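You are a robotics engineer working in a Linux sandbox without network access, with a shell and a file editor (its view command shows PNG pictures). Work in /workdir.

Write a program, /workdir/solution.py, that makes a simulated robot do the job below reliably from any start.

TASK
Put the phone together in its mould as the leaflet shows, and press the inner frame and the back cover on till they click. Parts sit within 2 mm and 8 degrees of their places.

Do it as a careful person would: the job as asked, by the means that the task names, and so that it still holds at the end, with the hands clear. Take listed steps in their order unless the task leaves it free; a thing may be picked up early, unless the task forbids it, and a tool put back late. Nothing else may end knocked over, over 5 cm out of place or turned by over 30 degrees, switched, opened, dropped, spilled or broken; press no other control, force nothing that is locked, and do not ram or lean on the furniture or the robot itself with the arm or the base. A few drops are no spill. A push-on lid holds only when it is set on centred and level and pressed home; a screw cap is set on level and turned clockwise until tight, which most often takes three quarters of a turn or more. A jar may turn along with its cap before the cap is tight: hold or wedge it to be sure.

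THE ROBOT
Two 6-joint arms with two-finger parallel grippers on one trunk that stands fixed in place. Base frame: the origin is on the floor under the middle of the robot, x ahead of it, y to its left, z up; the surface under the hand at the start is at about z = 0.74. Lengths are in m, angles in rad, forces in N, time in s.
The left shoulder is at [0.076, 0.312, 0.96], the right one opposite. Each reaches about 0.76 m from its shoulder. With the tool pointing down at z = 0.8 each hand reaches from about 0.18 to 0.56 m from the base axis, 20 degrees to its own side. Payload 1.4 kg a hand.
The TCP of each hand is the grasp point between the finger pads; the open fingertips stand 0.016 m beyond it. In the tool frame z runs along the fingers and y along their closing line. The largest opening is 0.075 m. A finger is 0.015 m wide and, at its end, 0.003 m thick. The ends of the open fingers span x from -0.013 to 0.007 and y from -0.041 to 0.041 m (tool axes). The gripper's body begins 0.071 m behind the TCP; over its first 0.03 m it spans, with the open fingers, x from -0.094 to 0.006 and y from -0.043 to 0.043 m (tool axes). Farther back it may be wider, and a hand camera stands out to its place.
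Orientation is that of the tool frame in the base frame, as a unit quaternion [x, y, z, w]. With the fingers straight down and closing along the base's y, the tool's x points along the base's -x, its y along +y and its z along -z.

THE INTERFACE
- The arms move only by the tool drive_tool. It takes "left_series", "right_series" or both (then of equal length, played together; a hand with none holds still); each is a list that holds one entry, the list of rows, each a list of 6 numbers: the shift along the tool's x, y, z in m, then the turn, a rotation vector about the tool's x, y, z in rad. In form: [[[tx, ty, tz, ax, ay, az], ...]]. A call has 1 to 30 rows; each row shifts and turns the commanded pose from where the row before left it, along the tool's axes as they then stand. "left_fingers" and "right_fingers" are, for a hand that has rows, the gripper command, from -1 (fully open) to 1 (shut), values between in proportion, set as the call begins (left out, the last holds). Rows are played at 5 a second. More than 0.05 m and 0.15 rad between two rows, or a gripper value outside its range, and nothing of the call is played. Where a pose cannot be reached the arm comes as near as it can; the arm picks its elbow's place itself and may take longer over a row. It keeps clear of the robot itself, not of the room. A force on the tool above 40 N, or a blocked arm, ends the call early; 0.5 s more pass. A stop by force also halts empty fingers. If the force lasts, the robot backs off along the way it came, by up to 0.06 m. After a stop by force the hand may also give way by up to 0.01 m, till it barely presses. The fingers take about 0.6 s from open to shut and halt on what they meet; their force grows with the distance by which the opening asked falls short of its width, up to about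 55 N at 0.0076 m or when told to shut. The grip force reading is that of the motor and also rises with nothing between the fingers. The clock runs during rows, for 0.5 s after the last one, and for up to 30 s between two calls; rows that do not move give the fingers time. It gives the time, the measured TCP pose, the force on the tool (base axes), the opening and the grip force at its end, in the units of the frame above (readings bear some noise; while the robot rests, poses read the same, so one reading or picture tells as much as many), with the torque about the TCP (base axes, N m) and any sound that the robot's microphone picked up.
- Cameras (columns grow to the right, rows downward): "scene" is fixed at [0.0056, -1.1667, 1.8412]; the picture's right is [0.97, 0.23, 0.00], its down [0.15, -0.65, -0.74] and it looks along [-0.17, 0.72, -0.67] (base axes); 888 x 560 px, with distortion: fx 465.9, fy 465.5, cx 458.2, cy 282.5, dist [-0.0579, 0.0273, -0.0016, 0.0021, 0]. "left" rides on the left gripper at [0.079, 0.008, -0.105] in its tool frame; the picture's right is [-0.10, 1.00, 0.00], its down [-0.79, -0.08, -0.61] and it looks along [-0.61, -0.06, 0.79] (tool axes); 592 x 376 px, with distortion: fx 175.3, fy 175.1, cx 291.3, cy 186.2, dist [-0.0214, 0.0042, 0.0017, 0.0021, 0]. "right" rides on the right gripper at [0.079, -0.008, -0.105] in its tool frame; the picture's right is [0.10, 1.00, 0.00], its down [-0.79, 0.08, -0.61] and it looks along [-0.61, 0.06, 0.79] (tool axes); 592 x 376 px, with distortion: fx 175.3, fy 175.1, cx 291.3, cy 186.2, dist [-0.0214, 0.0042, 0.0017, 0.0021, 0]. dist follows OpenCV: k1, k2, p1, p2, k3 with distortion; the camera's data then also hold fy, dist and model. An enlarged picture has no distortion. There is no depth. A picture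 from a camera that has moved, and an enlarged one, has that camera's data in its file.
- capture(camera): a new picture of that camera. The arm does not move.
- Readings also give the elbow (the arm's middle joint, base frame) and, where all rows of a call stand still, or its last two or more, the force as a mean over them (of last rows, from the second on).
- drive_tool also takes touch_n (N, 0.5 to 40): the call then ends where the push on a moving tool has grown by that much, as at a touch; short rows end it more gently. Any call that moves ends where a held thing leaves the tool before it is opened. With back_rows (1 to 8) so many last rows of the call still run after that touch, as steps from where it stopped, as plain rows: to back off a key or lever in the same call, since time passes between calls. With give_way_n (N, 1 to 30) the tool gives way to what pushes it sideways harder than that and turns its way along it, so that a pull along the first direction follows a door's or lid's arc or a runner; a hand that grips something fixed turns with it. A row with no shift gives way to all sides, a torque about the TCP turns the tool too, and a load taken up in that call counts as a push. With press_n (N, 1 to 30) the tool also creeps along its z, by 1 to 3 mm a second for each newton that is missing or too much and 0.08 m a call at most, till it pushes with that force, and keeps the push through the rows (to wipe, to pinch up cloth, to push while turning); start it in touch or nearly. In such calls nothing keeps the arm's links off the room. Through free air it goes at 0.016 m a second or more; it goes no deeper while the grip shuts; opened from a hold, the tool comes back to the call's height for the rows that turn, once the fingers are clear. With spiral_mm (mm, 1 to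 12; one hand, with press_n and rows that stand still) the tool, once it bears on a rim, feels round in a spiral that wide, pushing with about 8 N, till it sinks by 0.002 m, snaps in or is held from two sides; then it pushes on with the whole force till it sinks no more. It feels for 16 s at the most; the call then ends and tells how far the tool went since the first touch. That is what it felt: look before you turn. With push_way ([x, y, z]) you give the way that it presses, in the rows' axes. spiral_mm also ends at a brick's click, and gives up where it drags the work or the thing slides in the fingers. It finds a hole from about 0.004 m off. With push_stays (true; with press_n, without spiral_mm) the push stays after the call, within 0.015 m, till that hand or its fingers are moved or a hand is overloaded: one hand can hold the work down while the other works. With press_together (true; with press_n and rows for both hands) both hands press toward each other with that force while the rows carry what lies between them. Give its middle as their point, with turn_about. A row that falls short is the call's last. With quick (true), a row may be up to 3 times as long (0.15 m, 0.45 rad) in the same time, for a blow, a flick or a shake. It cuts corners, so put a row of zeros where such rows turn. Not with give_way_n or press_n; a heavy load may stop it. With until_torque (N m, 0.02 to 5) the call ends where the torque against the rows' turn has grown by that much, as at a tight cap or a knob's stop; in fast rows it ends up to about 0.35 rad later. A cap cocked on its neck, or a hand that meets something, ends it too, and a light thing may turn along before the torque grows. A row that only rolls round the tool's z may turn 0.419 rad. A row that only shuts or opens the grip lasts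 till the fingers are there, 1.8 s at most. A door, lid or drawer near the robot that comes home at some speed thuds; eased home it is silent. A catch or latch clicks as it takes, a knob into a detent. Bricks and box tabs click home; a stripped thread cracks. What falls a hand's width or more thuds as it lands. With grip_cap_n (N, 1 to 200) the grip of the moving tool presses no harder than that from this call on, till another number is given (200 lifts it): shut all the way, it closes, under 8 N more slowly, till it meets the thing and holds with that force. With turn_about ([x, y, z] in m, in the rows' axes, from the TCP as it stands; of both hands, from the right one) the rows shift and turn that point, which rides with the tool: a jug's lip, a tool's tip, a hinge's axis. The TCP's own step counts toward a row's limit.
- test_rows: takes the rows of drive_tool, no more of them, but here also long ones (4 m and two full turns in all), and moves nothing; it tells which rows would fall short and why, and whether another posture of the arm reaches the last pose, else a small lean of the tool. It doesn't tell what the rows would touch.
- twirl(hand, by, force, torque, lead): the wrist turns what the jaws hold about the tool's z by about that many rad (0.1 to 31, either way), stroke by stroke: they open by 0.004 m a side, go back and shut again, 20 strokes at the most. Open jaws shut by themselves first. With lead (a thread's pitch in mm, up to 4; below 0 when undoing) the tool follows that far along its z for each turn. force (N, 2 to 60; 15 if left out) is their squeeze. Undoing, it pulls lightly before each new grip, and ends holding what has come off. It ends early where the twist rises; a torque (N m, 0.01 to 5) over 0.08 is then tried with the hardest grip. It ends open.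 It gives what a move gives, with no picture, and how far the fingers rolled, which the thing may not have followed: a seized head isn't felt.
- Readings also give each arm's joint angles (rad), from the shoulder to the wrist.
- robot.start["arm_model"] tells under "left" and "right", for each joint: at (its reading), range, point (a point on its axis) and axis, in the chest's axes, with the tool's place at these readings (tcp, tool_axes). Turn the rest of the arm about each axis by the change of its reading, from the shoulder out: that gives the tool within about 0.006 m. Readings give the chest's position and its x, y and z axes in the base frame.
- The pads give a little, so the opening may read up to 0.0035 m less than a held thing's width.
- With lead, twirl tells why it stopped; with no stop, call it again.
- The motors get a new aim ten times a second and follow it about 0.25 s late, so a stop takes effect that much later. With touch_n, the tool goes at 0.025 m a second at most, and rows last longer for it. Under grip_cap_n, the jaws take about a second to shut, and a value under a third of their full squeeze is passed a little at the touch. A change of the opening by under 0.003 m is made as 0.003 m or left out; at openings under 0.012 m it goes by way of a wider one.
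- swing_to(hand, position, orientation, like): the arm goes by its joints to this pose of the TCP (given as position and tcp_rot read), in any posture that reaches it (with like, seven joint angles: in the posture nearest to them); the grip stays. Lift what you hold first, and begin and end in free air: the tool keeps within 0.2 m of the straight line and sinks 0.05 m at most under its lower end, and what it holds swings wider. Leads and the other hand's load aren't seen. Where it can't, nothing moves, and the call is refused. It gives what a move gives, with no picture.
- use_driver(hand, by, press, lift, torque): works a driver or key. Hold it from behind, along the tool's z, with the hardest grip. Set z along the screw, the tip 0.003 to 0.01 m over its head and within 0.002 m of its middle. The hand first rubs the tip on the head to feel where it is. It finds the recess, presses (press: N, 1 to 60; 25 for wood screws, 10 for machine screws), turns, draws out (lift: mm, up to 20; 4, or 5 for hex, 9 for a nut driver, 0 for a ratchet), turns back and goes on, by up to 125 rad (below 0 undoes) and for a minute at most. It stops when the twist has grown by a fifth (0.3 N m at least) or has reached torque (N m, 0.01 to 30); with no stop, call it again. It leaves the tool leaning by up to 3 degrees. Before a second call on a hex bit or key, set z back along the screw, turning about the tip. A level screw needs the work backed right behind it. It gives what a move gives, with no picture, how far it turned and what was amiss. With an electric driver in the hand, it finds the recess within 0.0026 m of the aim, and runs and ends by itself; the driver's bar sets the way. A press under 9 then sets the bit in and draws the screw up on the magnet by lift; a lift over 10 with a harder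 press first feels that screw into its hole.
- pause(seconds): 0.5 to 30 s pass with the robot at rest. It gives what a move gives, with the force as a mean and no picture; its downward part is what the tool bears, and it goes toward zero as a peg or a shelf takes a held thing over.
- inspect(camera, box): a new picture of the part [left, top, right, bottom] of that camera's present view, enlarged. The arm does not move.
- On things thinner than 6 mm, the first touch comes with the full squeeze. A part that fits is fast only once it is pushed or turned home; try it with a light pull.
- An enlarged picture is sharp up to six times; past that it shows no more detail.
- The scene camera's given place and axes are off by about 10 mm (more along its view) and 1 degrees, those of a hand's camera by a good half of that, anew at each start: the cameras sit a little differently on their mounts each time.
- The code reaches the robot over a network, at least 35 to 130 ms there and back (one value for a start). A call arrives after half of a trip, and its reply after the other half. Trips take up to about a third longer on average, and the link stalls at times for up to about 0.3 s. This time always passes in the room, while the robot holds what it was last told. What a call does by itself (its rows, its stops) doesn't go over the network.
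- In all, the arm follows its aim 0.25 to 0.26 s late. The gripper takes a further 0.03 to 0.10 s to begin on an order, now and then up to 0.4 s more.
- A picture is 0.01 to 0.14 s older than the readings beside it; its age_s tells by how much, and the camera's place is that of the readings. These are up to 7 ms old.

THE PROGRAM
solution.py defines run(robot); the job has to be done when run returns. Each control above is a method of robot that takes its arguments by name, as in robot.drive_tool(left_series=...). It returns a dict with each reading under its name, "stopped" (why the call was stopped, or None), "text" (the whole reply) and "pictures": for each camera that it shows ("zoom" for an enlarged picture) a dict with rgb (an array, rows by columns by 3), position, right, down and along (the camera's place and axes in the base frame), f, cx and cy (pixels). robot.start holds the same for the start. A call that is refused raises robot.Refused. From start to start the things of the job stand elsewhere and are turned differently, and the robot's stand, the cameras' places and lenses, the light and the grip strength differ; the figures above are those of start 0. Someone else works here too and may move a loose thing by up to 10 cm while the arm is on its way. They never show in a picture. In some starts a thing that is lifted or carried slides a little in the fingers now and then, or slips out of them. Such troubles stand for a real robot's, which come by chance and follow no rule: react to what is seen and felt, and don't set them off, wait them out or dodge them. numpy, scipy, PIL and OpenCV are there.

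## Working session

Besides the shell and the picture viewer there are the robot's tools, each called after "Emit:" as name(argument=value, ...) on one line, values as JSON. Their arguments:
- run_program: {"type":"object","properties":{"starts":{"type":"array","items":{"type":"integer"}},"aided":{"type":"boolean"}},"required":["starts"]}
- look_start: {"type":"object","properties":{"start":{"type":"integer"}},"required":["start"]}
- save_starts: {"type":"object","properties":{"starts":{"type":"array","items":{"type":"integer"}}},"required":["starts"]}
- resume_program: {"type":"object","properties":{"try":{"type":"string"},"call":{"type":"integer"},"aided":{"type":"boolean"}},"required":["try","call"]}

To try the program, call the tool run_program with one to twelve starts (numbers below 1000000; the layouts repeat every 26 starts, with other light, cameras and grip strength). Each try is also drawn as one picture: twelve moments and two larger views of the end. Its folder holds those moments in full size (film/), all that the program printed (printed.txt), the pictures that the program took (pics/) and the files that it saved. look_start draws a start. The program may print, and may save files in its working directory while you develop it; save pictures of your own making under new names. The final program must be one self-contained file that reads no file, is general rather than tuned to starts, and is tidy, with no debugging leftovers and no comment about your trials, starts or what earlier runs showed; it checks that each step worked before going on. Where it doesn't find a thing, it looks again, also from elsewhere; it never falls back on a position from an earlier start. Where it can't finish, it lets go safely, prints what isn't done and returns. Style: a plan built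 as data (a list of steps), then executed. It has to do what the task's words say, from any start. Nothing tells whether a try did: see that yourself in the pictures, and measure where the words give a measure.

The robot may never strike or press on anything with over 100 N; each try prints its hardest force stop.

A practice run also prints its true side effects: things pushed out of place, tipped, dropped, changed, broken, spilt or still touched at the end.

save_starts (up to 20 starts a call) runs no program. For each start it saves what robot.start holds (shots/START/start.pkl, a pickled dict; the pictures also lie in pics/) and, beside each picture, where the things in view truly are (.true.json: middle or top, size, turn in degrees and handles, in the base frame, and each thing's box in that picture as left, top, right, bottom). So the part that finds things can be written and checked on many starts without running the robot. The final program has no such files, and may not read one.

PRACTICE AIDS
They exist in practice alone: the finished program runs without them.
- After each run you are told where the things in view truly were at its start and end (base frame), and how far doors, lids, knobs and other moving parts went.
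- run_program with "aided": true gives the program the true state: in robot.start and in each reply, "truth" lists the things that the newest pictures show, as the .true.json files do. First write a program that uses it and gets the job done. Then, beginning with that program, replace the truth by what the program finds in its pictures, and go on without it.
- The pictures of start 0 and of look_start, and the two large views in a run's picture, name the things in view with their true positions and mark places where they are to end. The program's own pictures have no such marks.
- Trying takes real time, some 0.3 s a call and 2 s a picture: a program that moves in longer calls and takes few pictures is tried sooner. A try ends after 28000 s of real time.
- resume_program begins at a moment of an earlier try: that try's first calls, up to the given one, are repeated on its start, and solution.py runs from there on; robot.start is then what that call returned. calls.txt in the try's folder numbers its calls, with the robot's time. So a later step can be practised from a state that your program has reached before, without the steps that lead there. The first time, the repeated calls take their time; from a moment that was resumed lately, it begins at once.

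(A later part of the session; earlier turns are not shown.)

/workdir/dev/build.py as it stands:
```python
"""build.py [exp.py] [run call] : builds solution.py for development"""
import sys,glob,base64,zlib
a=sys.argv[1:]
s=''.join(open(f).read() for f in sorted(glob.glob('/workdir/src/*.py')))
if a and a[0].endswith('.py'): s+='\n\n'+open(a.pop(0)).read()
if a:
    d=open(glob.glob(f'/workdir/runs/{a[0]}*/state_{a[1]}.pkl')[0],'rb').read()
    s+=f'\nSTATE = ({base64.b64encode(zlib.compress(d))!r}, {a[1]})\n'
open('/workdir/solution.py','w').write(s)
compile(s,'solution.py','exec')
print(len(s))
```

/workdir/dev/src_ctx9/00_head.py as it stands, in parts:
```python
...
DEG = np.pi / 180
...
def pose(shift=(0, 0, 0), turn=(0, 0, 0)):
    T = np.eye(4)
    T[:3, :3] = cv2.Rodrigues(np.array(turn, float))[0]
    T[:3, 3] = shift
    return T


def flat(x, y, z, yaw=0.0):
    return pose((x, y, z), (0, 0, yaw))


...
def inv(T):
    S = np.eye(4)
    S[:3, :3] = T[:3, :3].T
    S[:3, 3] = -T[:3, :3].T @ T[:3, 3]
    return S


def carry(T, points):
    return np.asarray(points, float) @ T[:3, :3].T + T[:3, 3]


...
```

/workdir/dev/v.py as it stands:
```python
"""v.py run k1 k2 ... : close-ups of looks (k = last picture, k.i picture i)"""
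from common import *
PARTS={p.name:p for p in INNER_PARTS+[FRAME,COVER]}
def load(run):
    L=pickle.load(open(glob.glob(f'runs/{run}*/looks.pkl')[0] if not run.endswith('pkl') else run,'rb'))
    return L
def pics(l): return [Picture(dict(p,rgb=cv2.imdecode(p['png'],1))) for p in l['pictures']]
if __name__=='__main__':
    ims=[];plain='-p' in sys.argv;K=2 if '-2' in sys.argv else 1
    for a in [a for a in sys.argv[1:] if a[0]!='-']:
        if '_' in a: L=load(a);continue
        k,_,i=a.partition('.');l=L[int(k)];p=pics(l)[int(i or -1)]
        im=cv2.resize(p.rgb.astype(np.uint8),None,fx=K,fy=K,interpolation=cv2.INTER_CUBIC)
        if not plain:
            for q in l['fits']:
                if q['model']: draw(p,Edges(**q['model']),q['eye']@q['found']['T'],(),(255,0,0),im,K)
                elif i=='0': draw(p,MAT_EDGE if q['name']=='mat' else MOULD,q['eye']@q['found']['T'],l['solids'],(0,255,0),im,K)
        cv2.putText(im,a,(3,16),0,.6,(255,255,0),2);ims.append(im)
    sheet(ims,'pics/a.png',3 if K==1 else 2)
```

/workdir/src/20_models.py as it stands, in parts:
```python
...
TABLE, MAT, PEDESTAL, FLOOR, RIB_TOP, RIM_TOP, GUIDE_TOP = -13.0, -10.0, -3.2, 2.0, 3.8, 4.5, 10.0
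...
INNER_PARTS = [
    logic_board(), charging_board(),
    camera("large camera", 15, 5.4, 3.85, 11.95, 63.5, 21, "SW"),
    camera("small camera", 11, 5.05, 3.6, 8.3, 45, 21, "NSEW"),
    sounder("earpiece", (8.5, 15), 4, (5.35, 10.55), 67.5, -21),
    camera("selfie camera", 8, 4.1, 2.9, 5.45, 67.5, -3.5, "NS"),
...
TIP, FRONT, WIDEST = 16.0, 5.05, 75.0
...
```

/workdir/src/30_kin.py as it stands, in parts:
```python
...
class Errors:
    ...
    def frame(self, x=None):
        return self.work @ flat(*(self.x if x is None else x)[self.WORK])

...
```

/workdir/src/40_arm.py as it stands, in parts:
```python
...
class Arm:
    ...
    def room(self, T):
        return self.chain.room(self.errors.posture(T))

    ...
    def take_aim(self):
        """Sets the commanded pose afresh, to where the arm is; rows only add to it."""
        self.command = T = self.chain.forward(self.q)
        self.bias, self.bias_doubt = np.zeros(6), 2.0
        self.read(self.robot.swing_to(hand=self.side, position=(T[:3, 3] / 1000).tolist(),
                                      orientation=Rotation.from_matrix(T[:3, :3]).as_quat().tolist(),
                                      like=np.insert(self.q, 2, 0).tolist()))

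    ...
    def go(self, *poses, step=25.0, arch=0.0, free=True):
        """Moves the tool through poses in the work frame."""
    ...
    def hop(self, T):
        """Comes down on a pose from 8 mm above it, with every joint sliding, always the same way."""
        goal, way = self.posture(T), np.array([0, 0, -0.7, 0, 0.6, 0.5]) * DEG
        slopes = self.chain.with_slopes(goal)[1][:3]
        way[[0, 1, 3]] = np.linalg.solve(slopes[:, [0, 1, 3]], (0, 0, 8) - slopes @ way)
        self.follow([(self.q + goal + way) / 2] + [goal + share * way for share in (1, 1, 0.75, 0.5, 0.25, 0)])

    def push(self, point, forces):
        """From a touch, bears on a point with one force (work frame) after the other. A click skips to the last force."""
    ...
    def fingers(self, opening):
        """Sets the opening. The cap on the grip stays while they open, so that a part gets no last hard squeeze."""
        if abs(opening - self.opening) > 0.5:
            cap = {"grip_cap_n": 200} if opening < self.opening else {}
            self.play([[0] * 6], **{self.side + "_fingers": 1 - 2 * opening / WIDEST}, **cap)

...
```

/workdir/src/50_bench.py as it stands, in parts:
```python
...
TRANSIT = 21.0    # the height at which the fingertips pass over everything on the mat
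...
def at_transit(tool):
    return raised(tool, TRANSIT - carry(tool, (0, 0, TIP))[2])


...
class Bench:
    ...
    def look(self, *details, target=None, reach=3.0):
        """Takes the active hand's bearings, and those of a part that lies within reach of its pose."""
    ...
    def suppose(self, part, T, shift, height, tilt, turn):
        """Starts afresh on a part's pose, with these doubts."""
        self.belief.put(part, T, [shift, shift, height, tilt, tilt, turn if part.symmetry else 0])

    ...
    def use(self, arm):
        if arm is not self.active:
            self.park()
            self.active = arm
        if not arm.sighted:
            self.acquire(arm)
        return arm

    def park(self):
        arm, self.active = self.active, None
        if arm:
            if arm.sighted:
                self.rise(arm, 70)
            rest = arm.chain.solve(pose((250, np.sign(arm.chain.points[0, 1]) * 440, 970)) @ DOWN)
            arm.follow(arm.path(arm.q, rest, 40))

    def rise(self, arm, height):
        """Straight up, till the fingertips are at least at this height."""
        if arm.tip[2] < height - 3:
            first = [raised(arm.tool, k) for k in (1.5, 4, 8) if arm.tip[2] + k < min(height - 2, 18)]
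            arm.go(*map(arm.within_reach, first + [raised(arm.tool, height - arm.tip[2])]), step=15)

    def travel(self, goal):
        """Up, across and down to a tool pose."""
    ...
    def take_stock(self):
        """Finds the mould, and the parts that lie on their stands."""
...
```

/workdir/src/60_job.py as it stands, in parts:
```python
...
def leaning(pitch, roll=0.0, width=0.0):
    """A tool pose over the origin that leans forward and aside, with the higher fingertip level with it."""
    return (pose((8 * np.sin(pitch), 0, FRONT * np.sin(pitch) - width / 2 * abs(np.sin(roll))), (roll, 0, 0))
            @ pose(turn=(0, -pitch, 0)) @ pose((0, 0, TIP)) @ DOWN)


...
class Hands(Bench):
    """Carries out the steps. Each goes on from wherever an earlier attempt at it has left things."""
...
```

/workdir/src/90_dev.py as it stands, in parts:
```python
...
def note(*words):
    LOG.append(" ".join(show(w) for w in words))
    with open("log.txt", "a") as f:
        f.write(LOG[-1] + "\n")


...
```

Emit:
run_program(starts=[145,136], aided=true)

```text
start 145: the program ran to its end; ended at 1299 s after 825 calls; force stops 0; side effects: none; picture: runs/047_start145/film.png
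truly, at the start (base frame, m): green logic board middle [0.438, -0.115, 0.752], turned -87.0 degrees; yellow charging board middle [0.438, 0.175, 0.752], turned -94.0 degrees; large rear camera middle [0.498, -0.105, 0.753], turned -84.0 degrees; small rear camera middle [0.498, -0.165, 0.753], turned -92.0 degrees; earpiece middle [0.413, -0.17, 0.752], turned -94.0 degrees; loudspeaker middle [0.438, 0.235, 0.752], turned -84.0 degrees; slim battery middle [0.601, 0.035, 0.752], turned -87.0 degrees; dark blue inner frame middle [0.598, 0.183, 0.752], turned -90.0 degrees; orange back cover middle [0.598, -0.113, 0.752], turned -90.0 degrees; stripped phone chassis middle [0.493, 0.035, 0.755], turned -90.0 degrees; aluminium phone mould middle [0.493, 0.035, 0.753], turned -90.0 degrees; blue parts mat middle [0.513, 0.035, 0.745], turned -90.0 degrees
truly, at the end (base frame, m): green logic board middle [0.481, -0.01, 0.757], turned -90.0 degrees; yellow charging board middle [0.509, 0.095, 0.758], turned -90.0 degrees; large rear camera middle [0.514, -0.028, 0.758], turned -90.0 degrees; small rear camera middle [0.514, -0.009, 0.758], turned -92.0 degrees; earpiece middle [0.471, -0.032, 0.757], turned -90.0 degrees; loudspeaker middle [0.471, 0.094, 0.758], turned -90.0 degrees; slim battery middle [0.493, 0.044, 0.758], turned -90.0 degrees; dark blue inner frame middle [0.493, 0.036, 0.759], turned -90.0 degrees; orange back cover middle [0.493, 0.036, 0.763], turned -90.0 degrees
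Trouble: the things on the mat are not where they were
Trouble: the things on the mat are not where they were
Trouble: the mould is not where it was
Trouble: the mould is not where it was
Trouble: the things on the mat are not where they were
Trouble: the things on the mat are not where they were
Trouble: the earpiece is not where it was
Trouble: the things on the mat are not where they were
Trouble: the things on the mat are not where they were
Trouble: the inner frame is not where it was
Trouble: the fingers have a poor hold on the inner frame
Trouble: the back cover is not where it was
The phone is put together.

start 136: the program ran to its end; ended at 1820 s after 1134 calls; force stops 0; side effects: none; picture: runs/047_start136/film.png
truly, at the start (base frame, m): green logic board middle [0.438, -0.065, 0.752], turned -87.0 degrees; yellow charging board middle [0.438, 0.225, 0.752], turned -94.0 degrees; large rear camera middle [0.498, -0.055, 0.753], turned -84.0 degrees; small rear camera middle [0.498, -0.115, 0.753], turned -92.0 degrees; earpiece middle [0.413, -0.12, 0.752], turned -94.0 degrees; loudspeaker middle [0.438, 0.285, 0.752], turned -84.0 degrees; slim battery middle [0.601, 0.085, 0.752], turned -87.0 degrees; dark blue inner frame middle [0.598, 0.233, 0.752], turned -90.0 degrees; orange back cover middle [0.598, -0.063, 0.752], turned -90.0 degrees
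truly, at the end (base frame, m): green logic board middle [0.482, 0.04, 0.757], turned -90.0 degrees; yellow charging board middle [0.509, 0.144, 0.758], turned -90.0 degrees; large rear camera middle [0.514, 0.021, 0.758], turned -90.0 degrees; small rear camera middle [0.513, 0.04, 0.758], turned -90.0 degrees; earpiece middle [0.471, 0.017, 0.757], turned -90.0 degrees; loudspeaker middle [0.472, 0.144, 0.758], turned -90.0 degrees; slim battery middle [0.493, 0.093, 0.758], turned -90.0 degrees; dark blue inner frame middle [0.493, 0.085, 0.759], turned -90.0 degrees; orange back cover middle [0.603, -0.061, 0.752], turned -90.0 degrees
Trouble: the things on the mat are not where they were
Trouble: the things on the mat are not where they were
Trouble: the mould is not where it was
Trouble: the mould is not where it was
Trouble: the things on the mat are not where they were
Trouble: the things on the mat are not where they were
Trouble: the small camera is not where it was
Trouble: the earpiece is not where it was
Trouble: the battery is not where it was
Trouble: the inner frame is not where it was
Trouble: the back cover is not where it was
Trouble: the fingers have a poor hold on the back cover
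Trouble: the back cover is not where it was
Trouble: the back cover is not where it was
Trouble: the back cover is not where it was
Trouble: the back cover is not where it was
Trouble: the back cover is not where it was
Trouble: the back cover is not where it was
Trouble: the back cover is not where it was
Not done: lay the back cover on; press the back cover on; take the hands away
```

```bash
cd /workdir; grep -n "STATE back cover" runs/047_start136/log.txt | head -1; awk '/STATE back cover/{f=1} f' runs/047_start136/log.txt | cut -c1-260 | head -70
```

```text
423:STATE back cover 746
STATE back cover 746
FAULT back cover
PICK back cover right spot [53.50 20.00 1.80 0.00 0.00 90.00] roll/pitch [  0. -30.] elbows (0.89 0.99) cost 18.42 cpu 5.18 c 746
TROUBLE the back cover is not where it was c 752
  L155r t1111 c752 tip [171.8  95.9  20. ] d [-0.2  0.5  1.8] !all 0.43/194 !all 0.44/195 all 0.59/276 mat 0.97/199 mou 0.91/105 !bac 0.02/6 [123.05 64.75 -3.20 -0.00 -0.00 9.99] !bac 0.11/27 [120.27 80.16 -3.12 -0.02 -0.01 5.60] MOULD MOVED 0.6
STATE back cover 752
  L156r t1116 c759 tip [164.7 -18.4 146. ] d [-1.1  0.  -0.1] all 0.94/625 mat 0.98/370 mou 0.90/261 rul 0.92/68 
cand back cover ((0.88 147.94 85.67 -4.11 0.14) (0.37 21.95 -2.91 -1.50 0.83) (0.32 48.20 -33.33 -19.23 89.83))
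  L157r t1123 c762 tip [148.4  86.7  30.5] d [ 0.4 -0.1  0.4] all 0.98/384 mat 1.00/229 mou 0.94/152 bac 0.99/250 [148.01 85.58 -3.64 -0.48 0.05 -0.06] 
  L158r t1126 c765 tip [208.7 121.8  33.4] d [ 0.5 -0.2  0.3] all 0.98/351 mat 1.00/225 mou 0.94/127 bac 0.99/254 [147.92 85.38 -3.49 -0.53 -0.06 -0.13] 
PICK back cover right spot [53.50 20.00 1.80 0.00 0.00 90.00] roll/pitch [  0. -33.] elbows (0.97 1.08) cost 18.39 cpu 9.58 c 765
  L159r t1140 c769 tip [202.2 109.9  20. ] d [0.1 0.3 0.4] all 0.76/197 mat 0.97/105 mou 0.67/17 !bac 0.74/190 [147.94 85.67 -3.41 -0.04 0.05 -0.07] bac 0.74/190 [147.89 85.53 -3.20 0.00 0.00 -0.08] 
  AIM right c 770
  L160r t1146 c774 tip [200.1 111.2   6.1] d [-1.1 -0.3  0. ] all 0.80/196 mat 0.97/102 !mou 0.50/7 !bac 0.73/185 [147.88 85.56 -3.26 -0.07 0.04 -0.04] bac 0.76/193 [147.82 85.66 -3.20 0.00 0.00 0.00] 
  L161r t1175 c786 tip [201.3 111.    2.4] d [ 1.2  0.1 -0.2] all 0.79/195 mat 0.88/92 !mou 0.75/9 bac 0.88/222 [147.80 85.73 -3.20 0.00 0.00 0.07] 
  L162r t1178 c789 tip [201.4 109.6   2.1] d [-1.  -0.1  0.7] all 0.77/189 mat 0.93/99 mou 1.00/14 bac 0.84/211 [147.82 85.79 -3.20 0.00 0.00 0.09] 
  L163r t1204 c800 tip [201.3 111.1   2.2] d [0.5 0.1 0.3] all 0.84/205 mat 0.96/100 mou 1.00/12 bac 0.86/217 [147.83 85.85 -3.20 0.00 0.00 0.16] 
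  L164r t1233 c812 tip [201.  110.9   2.3] d [-0.2 -0.4 -0.5] all 0.74/180 mat 0.96/100 !mou 0.00/0 bac 0.79/199 [147.83 85.95 -3.20 0.00 0.00 0.26] 
  L165r t1253 c821 tip [202.1 111.7   2.4] d [1.7 0.5 0.4] all 0.76/185 mat 0.97/100 !bac 0.69/175 [147.76 86.32 -3.28 0.03 -0.02 0.33] bac 0.83/211 [147.68 86.58 -3.20 0.00 0.00 0.53] 
  L166r t1256 c824 tip [199.  111.3   2.4] d [-0.9 -0.1  0.4] all 0.80/197 mat 0.95/100 !mou 0.29/4 bac 0.86/217 [147.69 86.60 -3.20 0.00 0.00 0.55] 
  L167r t1263 c828 tip [200.7 111.3   2.2] d [ 0.6 -0.1 -0.3] all 0.75/187 mat 0.89/95 !mou 0.29/4 bac 0.88/221 [147.65 86.68 -3.20 0.00 0.00 0.69] 
  HOPS 41 first [-0.3  1.6  0.7] rms [0.8 0.7 1.1] bias [ 0.1  0.8  0.1 -0.2  0.3 -0.1]
  CLOSED at [-0.36 0.19 0.84 0.18 0.03 0.03] opening 34.90 of 36 kick [-1.2  1.6  0.5]
  L168r t1266 c832 tip [199.7 113.3   2.1] d [ 0.2  0.4 -0.6] !all 0.58/99 all 0.58/99 !mat 0.62/100 !mou 0.25/3 bac 0.91/221 [146.36 87.73 -2.61 -0.32 1.23 0.49] 
TROUBLE the fingers have a poor hold on the back cover c 832
STATE back cover 834
  L169r t1277 c842 tip [187.6  -4.4 146.2] d [-0.9 -0.7  0.2] all 0.80/547 mat 0.98/393 mou 0.91/265 rul 0.97/68 
cand back cover ((0.88 146.99 88.76 -4.39 -0.70) (0.46 19.50 -1.60 -6.08 179.80) (0.26 121.28 52.79 4.67 -150.28))
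  L170r t1284 c845 tip [145.9  89.3  27.9] d [ 1.6  0.1 -0.8] all 0.84/321 mat 0.77/176 mou 0.94/147 bac 0.86/217 [147.21 88.04 -3.26 -0.75 -0.11 -0.96] 
  L171r t1287 c848 tip [205.  125.1  28.1] d [-1.6 -0.7  0.2] all 0.97/337 mat 0.98/217 mou 0.95/123 bac 0.94/240 [147.20 87.94 -3.28 -0.79 -0.14 -0.99] 
PICK back cover right spot [53.50 20.00 1.80 0.00 0.00 90.00] roll/pitch [  0. -33.] elbows (0.93 1.07) cost 18.52 cpu 9.27 c 848
  L172r t1300 c852 tip [201.9 110.   16.8] d [0.3 0.4 0.8] all 0.78/197 mat 0.99/103 mou 0.68/12 bac 0.84/214 [147.16 88.26 -3.20 0.00 0.00 -0.87] 
  AIM right c 853
  L173r t1306 c857 tip [200.8 110.    5.4] d [-0.3 -0.3  0.1] all 0.82/200 mat 0.92/95 !mou 0.69/9 bac 0.82/208 [147.10 88.34 -3.20 0.00 0.00 -0.86] 
  L174r t1334 c869 tip [200.7 111.2   2.3] d [-0.8 -0.5 -0.1] all 0.81/191 mat 0.94/94 bac 0.85/213 [147.11 88.39 -3.20 0.00 0.00 -0.75] 
  L175r t1360 c880 tip [202.1 111.    2.3] d [0.8 0.4 0.5] all 0.70/167 mat 0.96/96 bac 0.75/189 [147.08 88.49 -3.20 0.00 0.00 -0.64] 
  L176r t1363 c883 tip [200.  113.1   2.2] d [-0.7 -0.6 -0.3] all 0.81/189 mat 0.98/98 bac 0.75/191 [147.08 88.53 -3.20 0.00 0.00 -0.61] 
TROUBLE the back cover is not where it was c 890
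  L177r t1378 c890 tip [202.2 114.1   1.7] d [ 1.   0.2 -0.2] !all 0.54/126 !all 0.55/127 all 0.56/130 mat 1.00/97 !bac 0.23/60 [147.08 88.63 -3.23 0.01 -0.00 -0.59] !bac 0.36/111 [147.24 82.68 -2.94 -0.08 0.03 -0.12] 
  HOPS 26 first [ 0.1 -1.5 -0.1] rms [0.7 1.  1. ] bias [ 0.   0.4  0.1 -0.2  0.1 -0.1]
STATE back cover 892
  L178r t1389 c900 tip [187.3  -2.9 146.5] d [-0.5  1.  -0.3] all 0.86/592 mat 0.98/389 mou 0.92/268 rul 0.97/67 
cand back cover ((0.87 146.85 89.69 -4.38 -0.09) (0.45 19.35 -1.66 -6.35 179.85) (0.25 123.16 51.28 7.11 -149.55))
  L179r t1395 c903 tip [146.5  89.9  25.5] d [ 0.4 -0.4 -0.5] all 0.87/332 mat 0.82/186 mou 0.95/146 bac 0.88/221 [147.11 88.99 -3.48 -0.77 -0.11 -0.37] 
  L180r t1398 c906 tip [206.8 126.5  29.7] d [-0.5 -0.   0.9] all 0.97/338 mat 0.99/217 mou 0.95/122 bac 0.96/247 [147.06 88.91 -3.43 -0.83 -0.17 -0.41] 
PICK back cover right spot [53.50 20.00 1.80 0.00 0.00 90.00] roll/pitch [  0. -33.] elbows (0.92 1.07) cost 18.57 cpu 8.01 c 906
  L181r t1410 c910 tip [200.9 112.9  19.9] d [ 0.  -0.2  0. ] all 0.75/186 mat 0.99/103 !mou 0.00/0 !bac 0.73/187 [147.02 89.12 -3.35 -0.08 0.08 -0.28] bac 0.74/189 [146.95 89.09 -3.20 0.00 0.00 -0.32] 
  AIM right c 911
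  L182r t1416 c915 tip [200.3 111.6   4.2] d [-0.8 -0.3  0.3] all 0.77/184 mat 0.93/95 !bac 0.75/189 [147.00 89.15 -3.36 -0.07 0.05 -0.31] bac 0.76/193 [146.91 89.13 -3.20 0.00 0.00 -0.32] 
  L183r t1422 c919 tip [201.8 113.1   2.3] d [1.  0.4 0.5] all 0.76/181 mat 0.89/88 bac 0.77/196 [146.91 89.17 -3.20 0.00 0.00 -0.27] 
TROUBLE the back cover is not where it was c 929
  L184r t1445 c929 tip [199.3 114.8   1.5] d [-0.2 -0.4 -0.4] !all 0.51/120 !all 0.50/116 all 0.52/121 mat 0.97/96 !bac 0.16/47 [147.01 89.19 -3.33 -0.02 0.03 -0.28] !bac 0.33/108 [147.20 83.52 -3.32 -0.08 0.03 0.20] 
  HOPS 11 first [ 0.5 -1.2 -1.4] rms [0.8 1.2 1.6] bias [-0.   0.2  0.1 -0.1  0.  -0.1]
STATE back cover 931
  L185r t1456 c939 tip [188.2  -1.2 147.1] d [-0.2  1.1 -0.1] all 0.95/652 mat 1.00/397 mou 0.94/273 rul 0.99/68 
cand back cover ((0.88 146.81 89.53 -4.14 0.01) (0.45 19.59 -1.90 -6.13 179.80) (0.25 123.37 51.02 7.57 -149.52))
  L186r t1462 c942 tip [147.2  90.9  31.4] d [-0.1 -0.6 -0.4] all 0.87/332 mat 0.81/187 mou 0.94/144 bac 0.88/225 [147.02 88.95 -3.31 -0.76 -0.10 -0.22] 
  L187r t1465 c945 tip [206.7 125.9  33.9] d [0.6 0.1 0.9] all 0.77/304 mat 0.92/202 mou 0.94/120 bac 0.96/247 [147.02 88.81 -3.28 -0.84 -0.16 -0.28] 
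PICK back cover right spot [53.50 20.00 1.80 0.00 0.00 90.00] roll/pitch [  0. -33.] elbows (0.92 1.07) cost 18.58 cpu 8.75 c 945
  L188r t1478 c949 tip [201.2 112.7  21.7] d [ 0.3 -0.2 -0.2] all 0.75/190 mat 0.98/103 !mou 0.17/3 bac 0.77/196 [146.92 89.07 -3.20 0.00 0.00 -0.23] 
  AIM right c 950
  L189r t1483 c954 tip [200.4 112.2   5.2] d [-2.  -0.3  0.5] all 0.81/193 mat 0.98/100 bac 0.77/196 [146.91 89.13 -3.20 0.00 0.00 -0.18] 
  L190r t1512 c966 tip [202.1 113.3   2.3] d [ 1.1  0.1 -0.4] all 0.79/187 mat 0.97/97 bac 0.76/193 [146.88 89.15 -3.20 0.00 0.00 -0.12] 
  L191r t1526 c973 tip [200.1 114.2   2.4] d [0.7 0.4 0.4] all 0.81/191 mat 0.94/94 bac 0.82/207 [146.85 89.15 -3.20 0.00 0.00 -0.04] 
  L192r t1541 c980 tip [200.3 111.9   2.4] d [ 0.5 -0.3 -0.7] all 0.75/181 mat 0.98/101 bac 0.78/197 [146.80 89.22 -3.20 0.00 0.00 0.07] 
TROUBLE the back cover is not where it was c 984
  L193r t1547 c984 tip [198.4 115.3   1.6] d [-1.3 -0.2  0.6] !all 0.52/120 !all 0.51/119 all 0.51/118 mat 0.99/99 !bac 0.11/35 [146.66 88.07 -2.94 -0.22 0.10 -0.01] !bac 0.36/90 [146.72 85.21 -3.15 -0.07 0.03 0.73] 
  HOPS 23 first [ 1.9 -0.7 -0.6] rms [0.7 1.1 1.2] bias [-0.   0.4  0.2 -0.2  0.  -0.1]
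STATE back cover 986
  L194r t1559 c994 tip [188.   -2.5 145.5] d [ 0.2  0.9 -0.1] all 0.92/635 mat 1.00/398 mou 0.93/270 rul 0.96/66 
```

```bash
cd /workdir; for d in runs/04[3-7]_* runs/03[5-9]_* runs/04[0-2]_*; do [ -f $d/log.txt ] && awk -v d=${d#runs/} '/^PICK (back cover|inner frame)/{f=1; p=$0; sub(/cpu.*/,"",p); s=""} f&&/HOPS/{h=$0; sub(/first.*rms/,"rms",h); sub(/bias.*/,"",h); s=s h} f&&/CLOSED/{c=$0; sub(/.*kick/," kick",c); s=s c} f&&/TROUBLE|IN HAND/{print d, substr(p,6), s, (/TROUBLE/? substr($0,1,50):"ok"); f=0}' $d/log.txt; done | sed 's/ 0.00 0.00 / /; s/roll\/pitch//; s/  */ /g' | sort -k2,3 -s | cut -c1-220
```

```text
043_start119 back cover right spot [53.50 20.00 1.80 90.00] [ -0. -27.] elbows (0.92 1.20) cost 16.60 HOPS 17 rms [0.8 0.8 1.1] kick [-1.1 1.1 0.3] ok
044_start119 back cover right spot [53.50 20.00 1.80 90.00] [ -0. -24.] elbows (1.10 1.11) cost 15.64 HOPS 9 rms [0.9 1.2 0.8] kick [-0.3 -0.3 -0.2] ok
045_start119 back cover right spot [53.50 20.00 1.80 90.00] [ -0. -27.] elbows (0.91 1.21) cost 16.66 HOPS 5 rms [0.7 0.8 1.3] kick [-0.3 0.7 0.6] ok
046_start133 back cover left spot [-30.00 0.00 -1.20 0.00] [ 0. -18.] elbows (0.94 2.06) cost 9.99 HOPS 12 rms [0.9 1. 1.8] kick [ 0.5 -0.1 1.4] ok
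046_start136 back cover right spot [53.50 20.00 1.80 90.00] [ 0. -33.] elbows (0.99 1.09) cost 18.58 TROUBLE the back cover is not where it was c 671
046_start136 back cover right spot [53.50 20.00 1.80 90.00] [ 0. -33.] elbows (0.97 1.08) cost 18.35 HOPS 41 rms [0.6 0.7 1.2] kick [-0.7 0.4 -0. ] ok
046_start139 back cover right spot [53.50 20.00 1.80 90.00] [ -0. -24.] elbows (0.99 1.38) cost 14.84 HOPS 21 rms [0.5 0.9 0.9] kick [-0.3 0.3 -0. ] ok
046_start142 back cover left spot [-45.00 0.00 -1.20 0.00] [ 0. -18.] elbows (0.86 2.02) cost 11.16 HOPS 4 rms [0.5 0.7 1.5] kick [ 1.1 -0.4 0.9] ok
046_start144 back cover right spot [53.50 20.00 1.80 90.00] [ -0. -24.] elbows (0.95 1.36) cost 14.99 HOPS 11 rms [0.6 1.1 0.9] kick [-0.7 0.7 0.2] ok
046_start148 back cover right spot [53.50 20.00 1.80 90.00] [ 0. -33.] elbows (1.02 1.05) cost 18.65 HOPS 4 rms [0.9 1.2 2.1] kick [-1.4 1.9 0.7] ok
046_start150 back cover right spot [53.50 20.00 1.80 90.00] [ 0. -30.] elbows (0.98 1.25) cost 17.13 HOPS 21 rms [0.6 0.7 1.1] kick [-0.1 0.3 0.3] ok
047_start136 back cover right spot [53.50 20.00 1.80 90.00] [ 0. -30.] elbows (0.89 0.99) cost 18.42 TROUBLE the back cover is not where it was c 752
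047_start136 back cover right spot [53.50 20.00 1.80 90.00] [ 0. -33.] elbows (0.97 1.08) cost 18.39 HOPS 41 rms [0.8 0.7 1.1] kick [-1.2 1.6 0.5] TROUBLE the fingers have a poor hold on the back c
047_start136 back cover right spot [53.50 20.00 1.80 90.00] [ 0. -33.] elbows (0.93 1.07) cost 18.52 TROUBLE the back cover is not where it was c 890
047_start136 back cover right spot [53.50 20.00 1.80 90.00] [ 0. -33.] elbows (0.92 1.07) cost 18.57 TROUBLE the back cover is not where it was c 929
047_start136 back cover right spot [53.50 20.00 1.80 90.00] [ 0. -33.] elbows (0.92 1.07) cost 18.58 TROUBLE the back cover is not where it was c 984
047_start136 back cover right spot [53.50 20.00 1.80 90.00] [ 0. -33.] elbows (0.91 1.07) cost 18.62 TROUBLE the back cover is not where it was c 1017
047_start136 back cover right spot [53.50 20.00 1.80 90.00] [ 0. -33.] elbows (0.90 1.07) cost 18.64 TROUBLE the back cover is not where it was c 1053
047_start136 back cover right spot [53.50 20.00 1.80 90.00] [ 0. -33.] elbows (0.90 1.07) cost 18.64 TROUBLE the back cover is not where it was c 1081
047_start136 back cover right spot [53.50 20.00 1.80 90.00] [ 0. -33.] elbows (0.90 1.07) cost 18.63 TROUBLE the back cover is not where it was c 1130
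047_start145 back cover right spot [53.50 20.00 1.80 90.00] [ -0. -27.] elbows (0.97 1.21) cost 16.43 TROUBLE the back cover is not where it was c 734
047_start145 back cover right spot [53.50 20.00 1.80 90.00] [ -0. -27.] elbows (0.90 1.20) cost 16.42 HOPS 21 rms [0.5 1.1 1.1] kick [-1.7 1. 0.2] ok
036_start119 back cover right spot [53.50 20.00 2.10 90.00] [ -0. -27.] elbows (0.92 1.20) cost 16.62 HOPS 3 rms [0.4 0.8 0.5] kick [-0.6 0.8 1.1] ok
036_start119 back cover right spot [53.50 20.00 2.10 90.00] [ -0. -27.] elbows (0.89 1.20) cost 16.44 HOPS 6 rms [1.1 1.3 0.7] kick [-1.3 0.5 0.3] ok
043_start119 inner frame left spot [51.90 0.00 0.80 90.00] [ -0. -24.] elbows (0.93 1.10) cost 17.85 HOPS 13 rms [0.9 1.7 2.1] kick [0.5 2. 0.3] ok
044_start119 inner frame left spot [-45.00 0.00 0.80 180.00] [ 0. -0.] elbows (1.31 1.30) cost 11.10 HOPS 6 rms [0.7 1.5 1.4] kick [0.6 0.1 0.1] ok
045_start119 inner frame left spot [51.90 0.00 1.55 90.00] [ -0. -27.] elbows (1.20 1.07) cost 21.36 HOPS 13 rms [0.8 0.8 1. ] kick [0.3 0.9 1.5] ok
045_start119 inner frame left spot [51.90 0.00 0.80 90.00] [ -0. -24.] elbows (0.94 1.09) cost 17.86 HOPS 11 rms [0.6 1.1 1.8] kick [ 0.5 -0.2 -0.1] ok
046_start133 inner frame left spot [0.00 0.00 0.80 0.00] [ 0. -0.] elbows (1.64 1.71) cost 7.46 HOPS 3 rms [0.4 1. 0.6] kick [ 1.2 0.4 -0.3] ok
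046_start136 inner frame left spot [51.90 0.00 0.80 90.00] [ -0. -24.] elbows (0.94 1.25) cost 17.33 HOPS 5 rms [0.6 1.3 2.8] kick [-1.4 -0.1 -0.2] TROUBLE the mat was not made out c 599
046_start136 inner frame left spot [51.90 0.00 0.80 90.00] [ -0. -24.] elbows (0.94 1.26) cost 17.31 HOPS 2 rms [0.5 0.3 0. ] kick [ 0.1 -0. -0.1] ok
046_start139 inner frame left spot [51.90 0.00 0.80 90.00] [ 0. -33.] elbows (1.04 1.01) cost 20.48 HOPS 4 rms [0.5 0.8 1.5] kick [-0.3 1. 1. ] ok
046_start142 inner frame left spot [0.00 0.00 0.80 0.00] [ 0. -0.] elbows (1.56 1.62) cost 7.65 HOPS 10 rms [1. 0.9 1.2] kick [ 0.1 0.2 -0.3] ok
046_start144 inner frame left spot [51.90 0.00 0.80 90.00] [ 0. -33.] elbows (0.97 0.92) cost 21.11 HOPS 11 rms [0.7 0.7 2. ] kick [-0.1 0.1 -0. ] ok
046_start148 inner frame left spot [0.00 0.00 0.80 180.00] [-4. -0.] elbows (0.82 1.55) cost 14.19 HOPS 16 rms [0.5 1.7 3.1] kick [0.5 0.7 1.2] ok
046_start150 inner frame left spot [-45.00 0.00 0.80 180.00] [-4. -0.] elbows (0.83 1.43) cost 16.49 HOPS 6 rms [0.7 0.6 1.3] kick [ 0.3 0.1 -0.1] ok
047_start136 inner frame left spot [-15.00 0.00 0.80 180.00] [-2. -0.] elbows (0.87 1.32) cost 11.26 TROUBLE the inner frame is not where it was c 655
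047_start136 inner frame left spot [51.90 0.00 0.80 90.00] [ -0. -24.] elbows (0.94 1.27) cost 17.27 HOPS 4 rms [0.8 1.3 2.4] kick [-0.5 0. -0. ] ok
047_start145 inner frame left spot [-30.00 0.00 0.80 180.00] [ 0. -0.] elbows (0.95 1.27) cost 11.20 TROUBLE the inner frame is not where it was c 615
047_start145 inner frame left spot [-45.00 0.00 0.80 180.00] [-4. -0.] elbows (0.79 1.43) cost 17.59 HOPS 11 rms [0.7 1. 1.1] kick [ 0.6 -0.4 -1.9] TROUBLE the fingers have a poor hold on the inner 
047_start145 inner frame left spot [-45.00 0.00 0.80 180.00] [-4. -0.] elbows (0.84 1.43) cost 15.89 HOPS 9 rms [0.8 0.4 1.3] kick [ 0.2 -0.2 -0.2] ok
040_start119 inner frame left spot [-45.00 0.00 0.50 180.00] [-2. -0.] elbows (0.57 1.35) cost 15.27 HOPS 7 rms [1.1 2.5 3.3] kick [0.2 2.2 2.8] ok
041_start119 inner frame left spot [-45.00 0.00 0.50 180.00] [-2. -0.] elbows (0.57 1.35) cost 15.27 HOPS 18 rms [1. 2.2 3.2] kick [-0.1 2. 4.3] ok
042_start119 inner frame left spot [51.30 0.00 0.50 90.00] [ -0. -24.] elbows (0.93 1.10) cost 17.84 HOPS 12 rms [1.3 1.6 2.3] kick [-1.6 0. -0.2] TROUBLE the fingers did not shut on the inner fram
042_start119 inner frame left spot [51.30 0.00 0.50 90.00] [ -0. -24.] elbows (0.94 1.10) cost 17.83 HOPS 9 rms [0.5 0.6 1.1] kick [ 0.4 -1. -0.8] TROUBLE the fingers did not shut on the inner fram
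042_start119 inner frame left spot [51.30 0.00 0.50 90.00] [ -0. -24.] elbows (0.94 1.10) cost 17.83 HOPS 6 rms [0.9 1.5 1.9] kick [-0.1 -0. -0.3] TROUBLE the fingers did not shut on the inner fram
042_start119 inner frame left spot [51.30 0.00 0.50 90.00] [ -0. -24.] elbows (0.95 1.10) cost 17.80 HOPS 11 rms [1.1 1.6 1.9] kick [0.1 0.8 0.5] TROUBLE the fingers did not shut on the inner fram
042_start119 inner frame left spot [51.30 0.00 0.50 90.00] [ -0. -24.] elbows (0.95 1.10) cost 17.81 HOPS 3 rms [1.4 0.5 0.8] kick [ 0.9 -0.3 -0.2] TROUBLE the fingers did not shut on the inner fram
042_start119 inner frame left spot [51.30 0.00 0.50 90.00] [ -0. -24.] elbows (0.95 1.10) cost 17.81 HOPS 2 rms [0.7 0.6 0.1] kick [0.3 0.5 0.6] TROUBLE the fingers did not shut on the inner fram
042_start119 inner frame left spot [51.30 0.00 0.50 90.00] [ -0. -24.] elbows (0.96 1.09) cost 17.78 HOPS 8 rms [0.6 1. 2.2] kick [ 0.4 0.6 -0.4] TROUBLE the fingers did not shut on the inner fram
042_start119 inner frame left spot [51.30 0.00 0.50 90.00] [ -0. -24.] elbows (0.95 1.09) cost 17.79 HOPS 3 rms [0.1 0.4 1.5] kick [0.2 0.2 0.9] TROUBLE the fingers did not shut on the inner fram
042_start119 inner frame left spot [51.30 0.00 0.50 90.00] [ -0. -24.] elbows (0.96 1.10) cost 17.77 HOPS 2 rms [0.4 0.4 0.2] kick [-1. -1.4 -2.5] TROUBLE the fingers did not shut on the inner fram
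```

```bash
cd /workdir; cat dev/plan.py; python3 dev/v.py 047_start136 167 168 176 177 168.0 177.0
```

```text
"""offline test of the grip planner on the true layouts"""
from common import *
import json
class R:
    def swing_to(s,**k): return s.start
P=dict(zip([p.name for p in INNER_PARTS+[FRAME,COVER]],[(150,-55,3),(-140,-55,-4),(140,5,6),(200,5,-2),(205,-80,-4),(205,-40,3),(-140,5,0),(-200,-55,6),(0,108,3),(-148,105,0),(148,105,0)]))
L={4:(393,-65,-90),8:(393,-15,-90),24:(443,-65,-90),17:(443,-15,-90),0:(443,85,-90),2:(443,135,-90),9:(493,-15,-90),20:(493,35,-90),6:(493,85,-90),18:(493,135,-90),3:(430,338,-45)}
for s in ([int(a) for a in sys.argv[1:]] or L):
    r=R();r.start=pickle.load(open(f'shots/{s}/start.pkl','rb'));x,y,a=L[s]
    W=flat(x,y,753,a*DEG)@pose((0,20,0))
    Bench.find_mats=lambda self:[W]
    b=Hands(r);b.belief.put('mould',flat(0,-20,0),np.zeros(6));b.mould_known=True
    for p in INNER_PARTS+[FRAME,COVER]:
        u,v,w=P[p.name];b.suppose(p,flat(u,v-20,PEDESTAL,w*DEG),1,0,0,0);b.loose.add(p);b.stands[p]=b.poses[p]
    print('start',s,L[s])
    for p in INNER_PARTS+[FRAME,COVER]:
        t=time.time()
        try:
            g=b.choose_grip(p,b.seat(p));lean=twist(inv(g.spot)@g.tool@DOWN)*D6
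            rooms=[g.arm.errors.posture(T@g.tool)[2] for T in (b.lying(p),b.seat(p)) for h in (0,15)]
            print('  %-15s %s q%4.0f xy %5.1f %5.1f z %.1f roll %2.0f pitch %3.0f hover %.1f cost %.1f elbow %.2f %.2f cpu %.1f'%(p.name,g.arm.side[0],yaw_of(g.spot)/DEG,*g.spot[:3,3],lean[3],-lean[4],max(b.lift_at(b.seat(p),g.tool,g.width,2.5,b.obstacles(p)),p.hover),g.cost,min(rooms[:2]),min(rooms[2:]),time.time()-t))
            b.active=g.arm
        except Trouble as e: print('  ',e,time.time()-t)
        b.loose.discard(p);b.fitted.add(p)
```

View /workdir/pics/a.png

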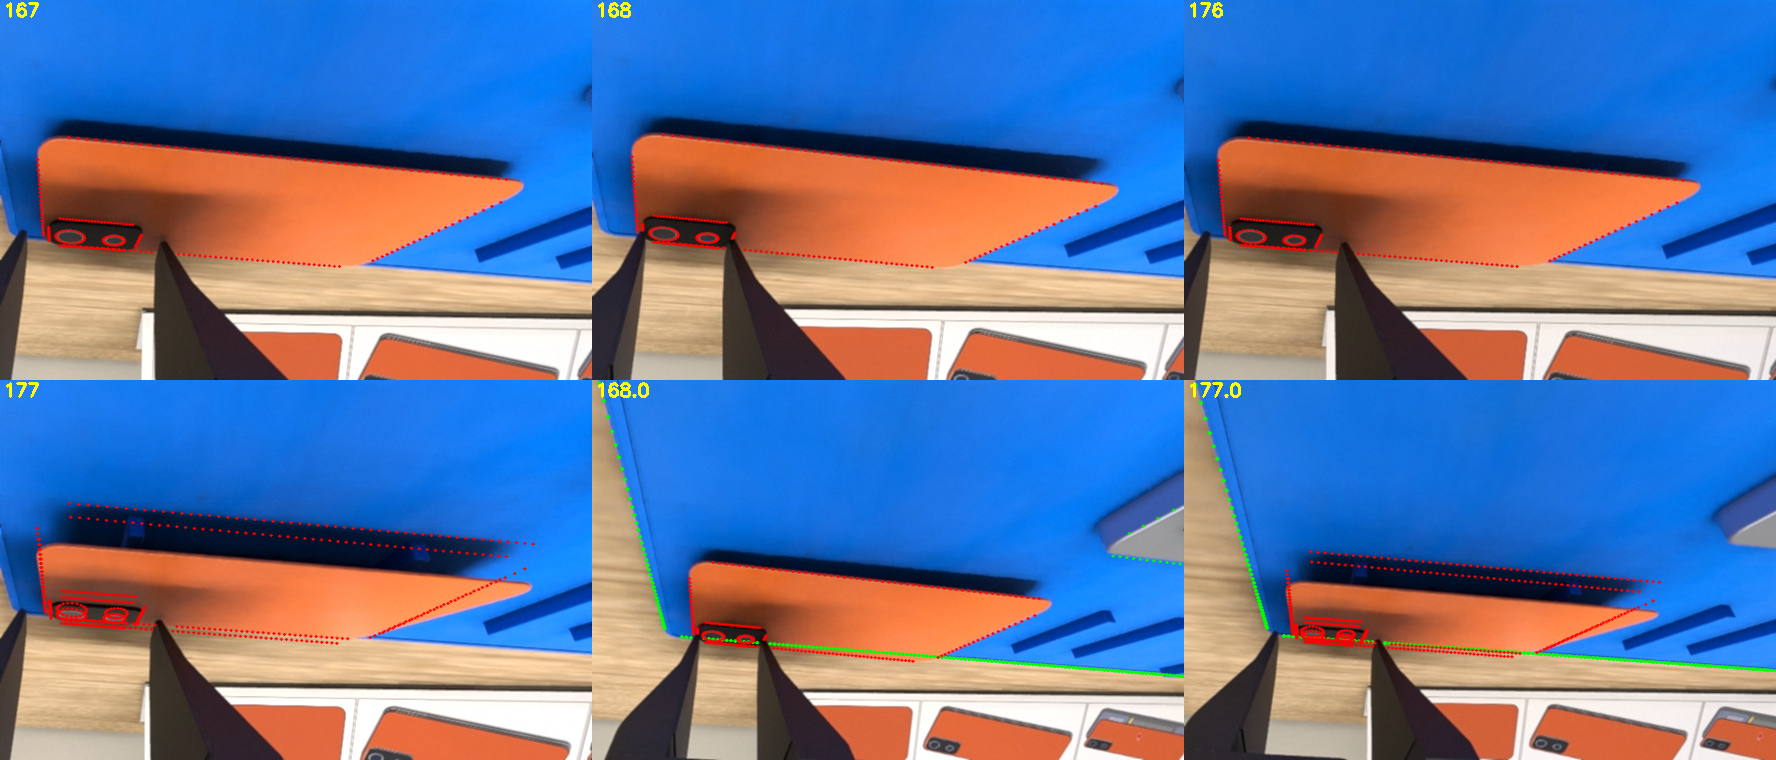

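```bash
cd /workdir; cat > dev/cz.py <<'E'
from common import *
from v import load
import json
for d in sorted(glob.glob('runs/04[3-7]_*')):
    L=load(d[5:]);out=[]
    for i,l in enumerate(L):
        f=[f for f in l['fits'] if f['name']=='back cover' and f['ok']]
        if not f or l['held'] or 'tool' not in l or not 45<l['opening']<60: continue
        f=f[-1];U=inv(l['mount']@f['eye']@f['found']['T'])
        c=np.array([carry(U,(FRONT,s*(l['opening']/2+1.5),TIP)) for s in (-1,1)]);c=c[np.argsort(c[:,0])]
        if c[0,2]<5 and abs(c[0,1]-20)<8: out.append('%.1f/%.1f'%(c[0,2],c[1,2]));p=np.degrees(np.arccos(-U[2,2]))
    if out: print(d,'pitch %.0f'%p,*out)
t=json.load(open(glob.glob('shots/6/pics/*scene*true.json')[0]))
for x in (t if isinstance(t,list) else t['things']): print({k:v for k,v in x.items() if k not in('box',)})
E
python3 dev/cz.py 2>&1 | cut -c1-330
```

```text
runs/043_start119 pitch 27 4.7/4.8 2.6/2.5 2.6/2.4 2.3/2.4
runs/044_start119 pitch 24 4.2/4.4 2.3/2.6 2.1/1.9
runs/045_start119 pitch 27 2.5/2.7 2.3/1.9
runs/046_start136 pitch 33 3.2/3.4 2.7/2.9 2.8/2.7 2.8/2.5 2.9/2.9 2.9/2.7 2.8/2.8 2.6/2.4
runs/046_start139 pitch 24 4.0/4.2 2.4/2.6 2.6/2.5 2.5/2.5
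runs/046_start144 pitch 24 2.5/2.5 2.4/2.0
runs/046_start148 pitch 33 2.4/2.1
runs/046_start150 pitch 30 2.7/2.6 2.6/2.5 2.6/2.5
runs/047_start136 pitch 33 2.9/2.8 2.7/2.5 2.9/2.5 2.7/2.7 2.7/2.9 2.8/2.8 2.7/2.5 2.8/2.8 2.8/2.7 2.7/2.6 4.5/4.8 2.7/2.7 2.7/2.7 2.8/2.8 2.8/3.0 4.6/4.9 4.5/4.5 2.9/2.8
runs/047_start145 pitch 27 4.9/4.8 2.8/2.8 2.6/2.6 2.5/2.2
{'name': 'green logic board', 'centre': [0.438, -0.065, 0.752], 'size': [0.03, 0.039, 0.004], 'yaw': -87.0, 'tilt': 0, 'foot_top_z': [0.75, 0.754]}
{'name': 'yellow charging board', 'centre': [0.438, 0.225, 0.752], 'size': [0.024, 0.028, 0.004], 'yaw': -94.0, 'tilt': 0, 'foot_top_z': [0.75, 0.754]}
{'name': 'large rear camera', 'centre': [0.498, -0.055, 0.753], 'size': [0.015, 0.015, 0.006], 'yaw': -84.0, 'tilt': 0, 'foot_top_z': [0.75, 0.755]}
{'name': 'small rear camera', 'centre': [0.498, -0.115, 0.753], 'size': [0.011, 0.011, 0.005], 'yaw': -92.0, 'tilt': 0, 'foot_top_z': [0.75, 0.755]}
{'name': 'earpiece', 'centre': [0.413, -0.12, 0.752], 'size': [0.008, 0.015, 0.004], 'yaw': -94.0, 'tilt': 0, 'foot_top_z': [0.75, 0.754]}
{'name': 'loudspeaker', 'centre': [0.438, 0.285, 0.752], 'size': [0.024, 0.019, 0.004], 'yaw': -84.0, 'tilt': 0, 'foot_top_z': [0.75, 0.754]}
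{'name': 'slim battery', 'centre': [0.601, 0.085, 0.752], 'size': [0.07, 0.056, 0.004], 'yaw': -87.0, 'tilt': 0, 'foot_top_z': [0.75, 0.754]}
{'name': 'dark blue inner frame', 'centre': [0.598, 0.233, 0.752], 'size': [0.15, 0.068, 0.004], 'yaw': -90.0, 'tilt': 0, 'foot_top_z': [0.75, 0.754]}
{'name': 'orange back cover', 'centre': [0.598, -0.063, 0.752], 'size': [0.15, 0.068, 0.003], 'yaw': -90.0, 'tilt': 0, 'foot_top_z': [0.75, 0.753]}
{'name': 'stripped phone chassis', 'centre': [0.493, 0.085, 0.755], 'size': [0.15, 0.068, 0.005], 'yaw': -90.0, 'tilt': 0, 'foot_top_z': [0.753, 0.758]}
{'name': 'aluminium phone mould', 'centre': [0.493, 0.085, 0.753], 'size': [0.184, 0.102, 0.02], 'yaw': -90.0, 'tilt': 0, 'foot_top_z': [0.743, 0.763]}
{'name': 'blue parts mat', 'centre': [0.513, 0.085, 0.745], 'size': [0.48, 0.27, 0.01], 'yaw': -90.0, 'tilt': 0, 'foot_top_z': [0.74, 0.75]}
```

```bash
cd /workdir; cat > exp/touch.py <<'E'
def plain_run(robot):
    h = Hands(robot)
    for arm in h.arms:
        h.active = arm
        h.park()
    h.take_stock()
    part = INNER_PARTS[-1]
    for arm in h.arms:
        h.use(arm)
        out = h.poses[part][:2, 3] - carry(inv(arm.errors.frame()), arm.chain.points[0])[:2]
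        yaw = np.arctan2(out[1], out[0])
        for pitch, roll in ((0, 0), (10, 0), (20, 0), (33, 0), (-12, 0), (-24, 0), (0, 20), (0, -20)):
            def goal(z):
                return flat(*h.poses[part][:2, 3], PEDESTAL + 4 + z, yaw) @ pose(turn=(roll * DEG, 0, 0)) @ leaning(pitch * DEG)
            if arm.room(goal(25)) < 0.05:
                note("TOUCH skip", pitch, roll)
                continue
            try:
                h.travel(at_transit(goal(0)))
                arm.fingers(0)
                h.look(target=part)
                arm.go(goal(8), step=7)
                arm.take_aim()
                h.look(target=part)
                for k in range(2):
                    arm.hop(goal(3))
                    arm.go(goal(-2), step=1.5, free=False)
                    arm.push(carry(goal(0), (0, 0, TIP)), [(0, 0, -3)])
                    sight = h.look(target=part)
                    U = inv(h.poses[part]) @ arm.tool
                    note("TOUCH", arm.side, pitch, roll, "tip z over top %.2f" % (carry(U, (0, 0, TIP))[2] - 4), "down in tool", -U[2, :3], "opening", arm.opening)
                    h.rise(arm, 12)
                h.rise(arm, TRANSIT)
            except Trouble:
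                h.rise(arm, TRANSIT)
                h.suppose(part, h.stands[part], 2, 0, 0, 0.03)
                h.loose.add(part)
    h.park()
E
python3 dev/build.py exp/touch.py
```

```text
97934
```

Emit:
run_program(starts=[8,4], aided=true)

```text
start 8: the program ran to its end; ended at 204 s after 123 calls; force stops 0; side effects: none; picture: runs/048_start8/film.png
truly, at the start (base frame, m): green logic board middle [0.338, -0.165, 0.752], turned -87.0 degrees; yellow charging board middle [0.338, 0.125, 0.752], turned -94.0 degrees; large rear camera middle [0.398, -0.155, 0.753], turned -84.0 degrees; small rear camera middle [0.398, -0.215, 0.753], turned -92.0 degrees; tiny selfie camera middle [0.353, -0.22, 0.752], turned -87.0 degrees; earpiece middle [0.313, -0.22, 0.752], turned -94.0 degrees; loudspeaker middle [0.338, 0.185, 0.752], turned -84.0 degrees; vibration motor middle [0.398, 0.125, 0.752], turned -92.0 degrees; slim battery middle [0.501, -0.015, 0.752], turned -87.0 degrees; dark blue inner frame middle [0.498, 0.133, 0.752], turned -90.0 degrees; orange back cover middle [0.498, -0.163, 0.752], turned -90.0 degrees; stripped phone chassis middle [0.393, -0.015, 0.755], turned -90.0 degrees; aluminium phone mould middle [0.393, -0.015, 0.753], turned -90.0 degrees; blue parts mat middle [0.413, -0.015, 0.745], turned -90.0 degrees
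truly, at the end (base frame, m): green logic board middle [0.338, -0.165, 0.752], turned -87.0 degrees; yellow charging board middle [0.338, 0.125, 0.752], turned -94.0 degrees; large rear camera middle [0.398, -0.155, 0.753], turned -84.0 degrees; small rear camera middle [0.398, -0.215, 0.753], turned -92.0 degrees; earpiece middle [0.313, -0.22, 0.752], turned -94.0 degrees; loudspeaker middle [0.338, 0.185, 0.752], turned -84.0 degrees; vibration motor middle [0.398, 0.125, 0.752], turned -92.0 degrees; slim battery middle [0.501, -0.015, 0.752], turned -87.0 degrees; dark blue inner frame middle [0.498, 0.133, 0.752], turned -90.0 degrees; orange back cover middle [0.498, -0.163, 0.752], turned -90.0 degrees; red phone middle [0.601, -0.66, 0.807], turned -90.0 degrees

start 4: the program ran to its end; ended at 196 s after 122 calls; force stops 0; side effects: none; picture: runs/048_start4/film.png
truly, at the start (base frame, m): green logic board middle [0.338, -0.215, 0.752], turned -87.0 degrees; yellow charging board middle [0.338, 0.075, 0.752], turned -94.0 degrees; large rear camera middle [0.398, -0.205, 0.753], turned -84.0 degrees; small rear camera middle [0.398, -0.265, 0.753], turned -92.0 degrees; tiny selfie camera middle [0.353, -0.27, 0.752], turned -87.0 degrees; earpiece middle [0.313, -0.27, 0.752], turned -94.0 degrees; loudspeaker middle [0.338, 0.135, 0.752], turned -84.0 degrees; vibration motor middle [0.398, 0.075, 0.752], turned -92.0 degrees; slim battery middle [0.501, -0.065, 0.752], turned -87.0 degrees; dark blue inner frame middle [0.498, 0.083, 0.752], turned -90.0 degrees; orange back cover middle [0.498, -0.213, 0.752], turned -90.0 degrees; stripped phone chassis middle [0.393, -0.065, 0.755], turned -90.0 degrees;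 aluminium phone mould middle [0.393, -0.065, 0.753], turned -90.0 degrees; blue parts mat middle [0.413, -0.065, 0.745], turned -90.0 degrees; phone leaflet middle [0.677, 0.061, 0.873], turned -93.0 degrees
truly, at the end (base frame, m): green logic board middle [0.338, -0.215, 0.752], turned -87.0 degrees; yellow charging board middle [0.338, 0.075, 0.752], turned -94.0 degrees; large rear camera middle [0.398, -0.205, 0.753], turned -84.0 degrees; small rear camera middle [0.398, -0.265, 0.753], turned -92.0 degrees; earpiece middle [0.313, -0.27, 0.752], turned -94.0 degrees; loudspeaker middle [0.338, 0.135, 0.752], turned -84.0 degrees; vibration motor middle [0.398, 0.075, 0.752], turned -92.0 degrees; slim battery middle [0.501, -0.065, 0.752], turned -87.0 degrees; dark blue inner frame middle [0.498, 0.083, 0.752], turned -90.0 degrees; orange back cover middle [0.498, -0.213, 0.752], turned -90.0 degrees
```

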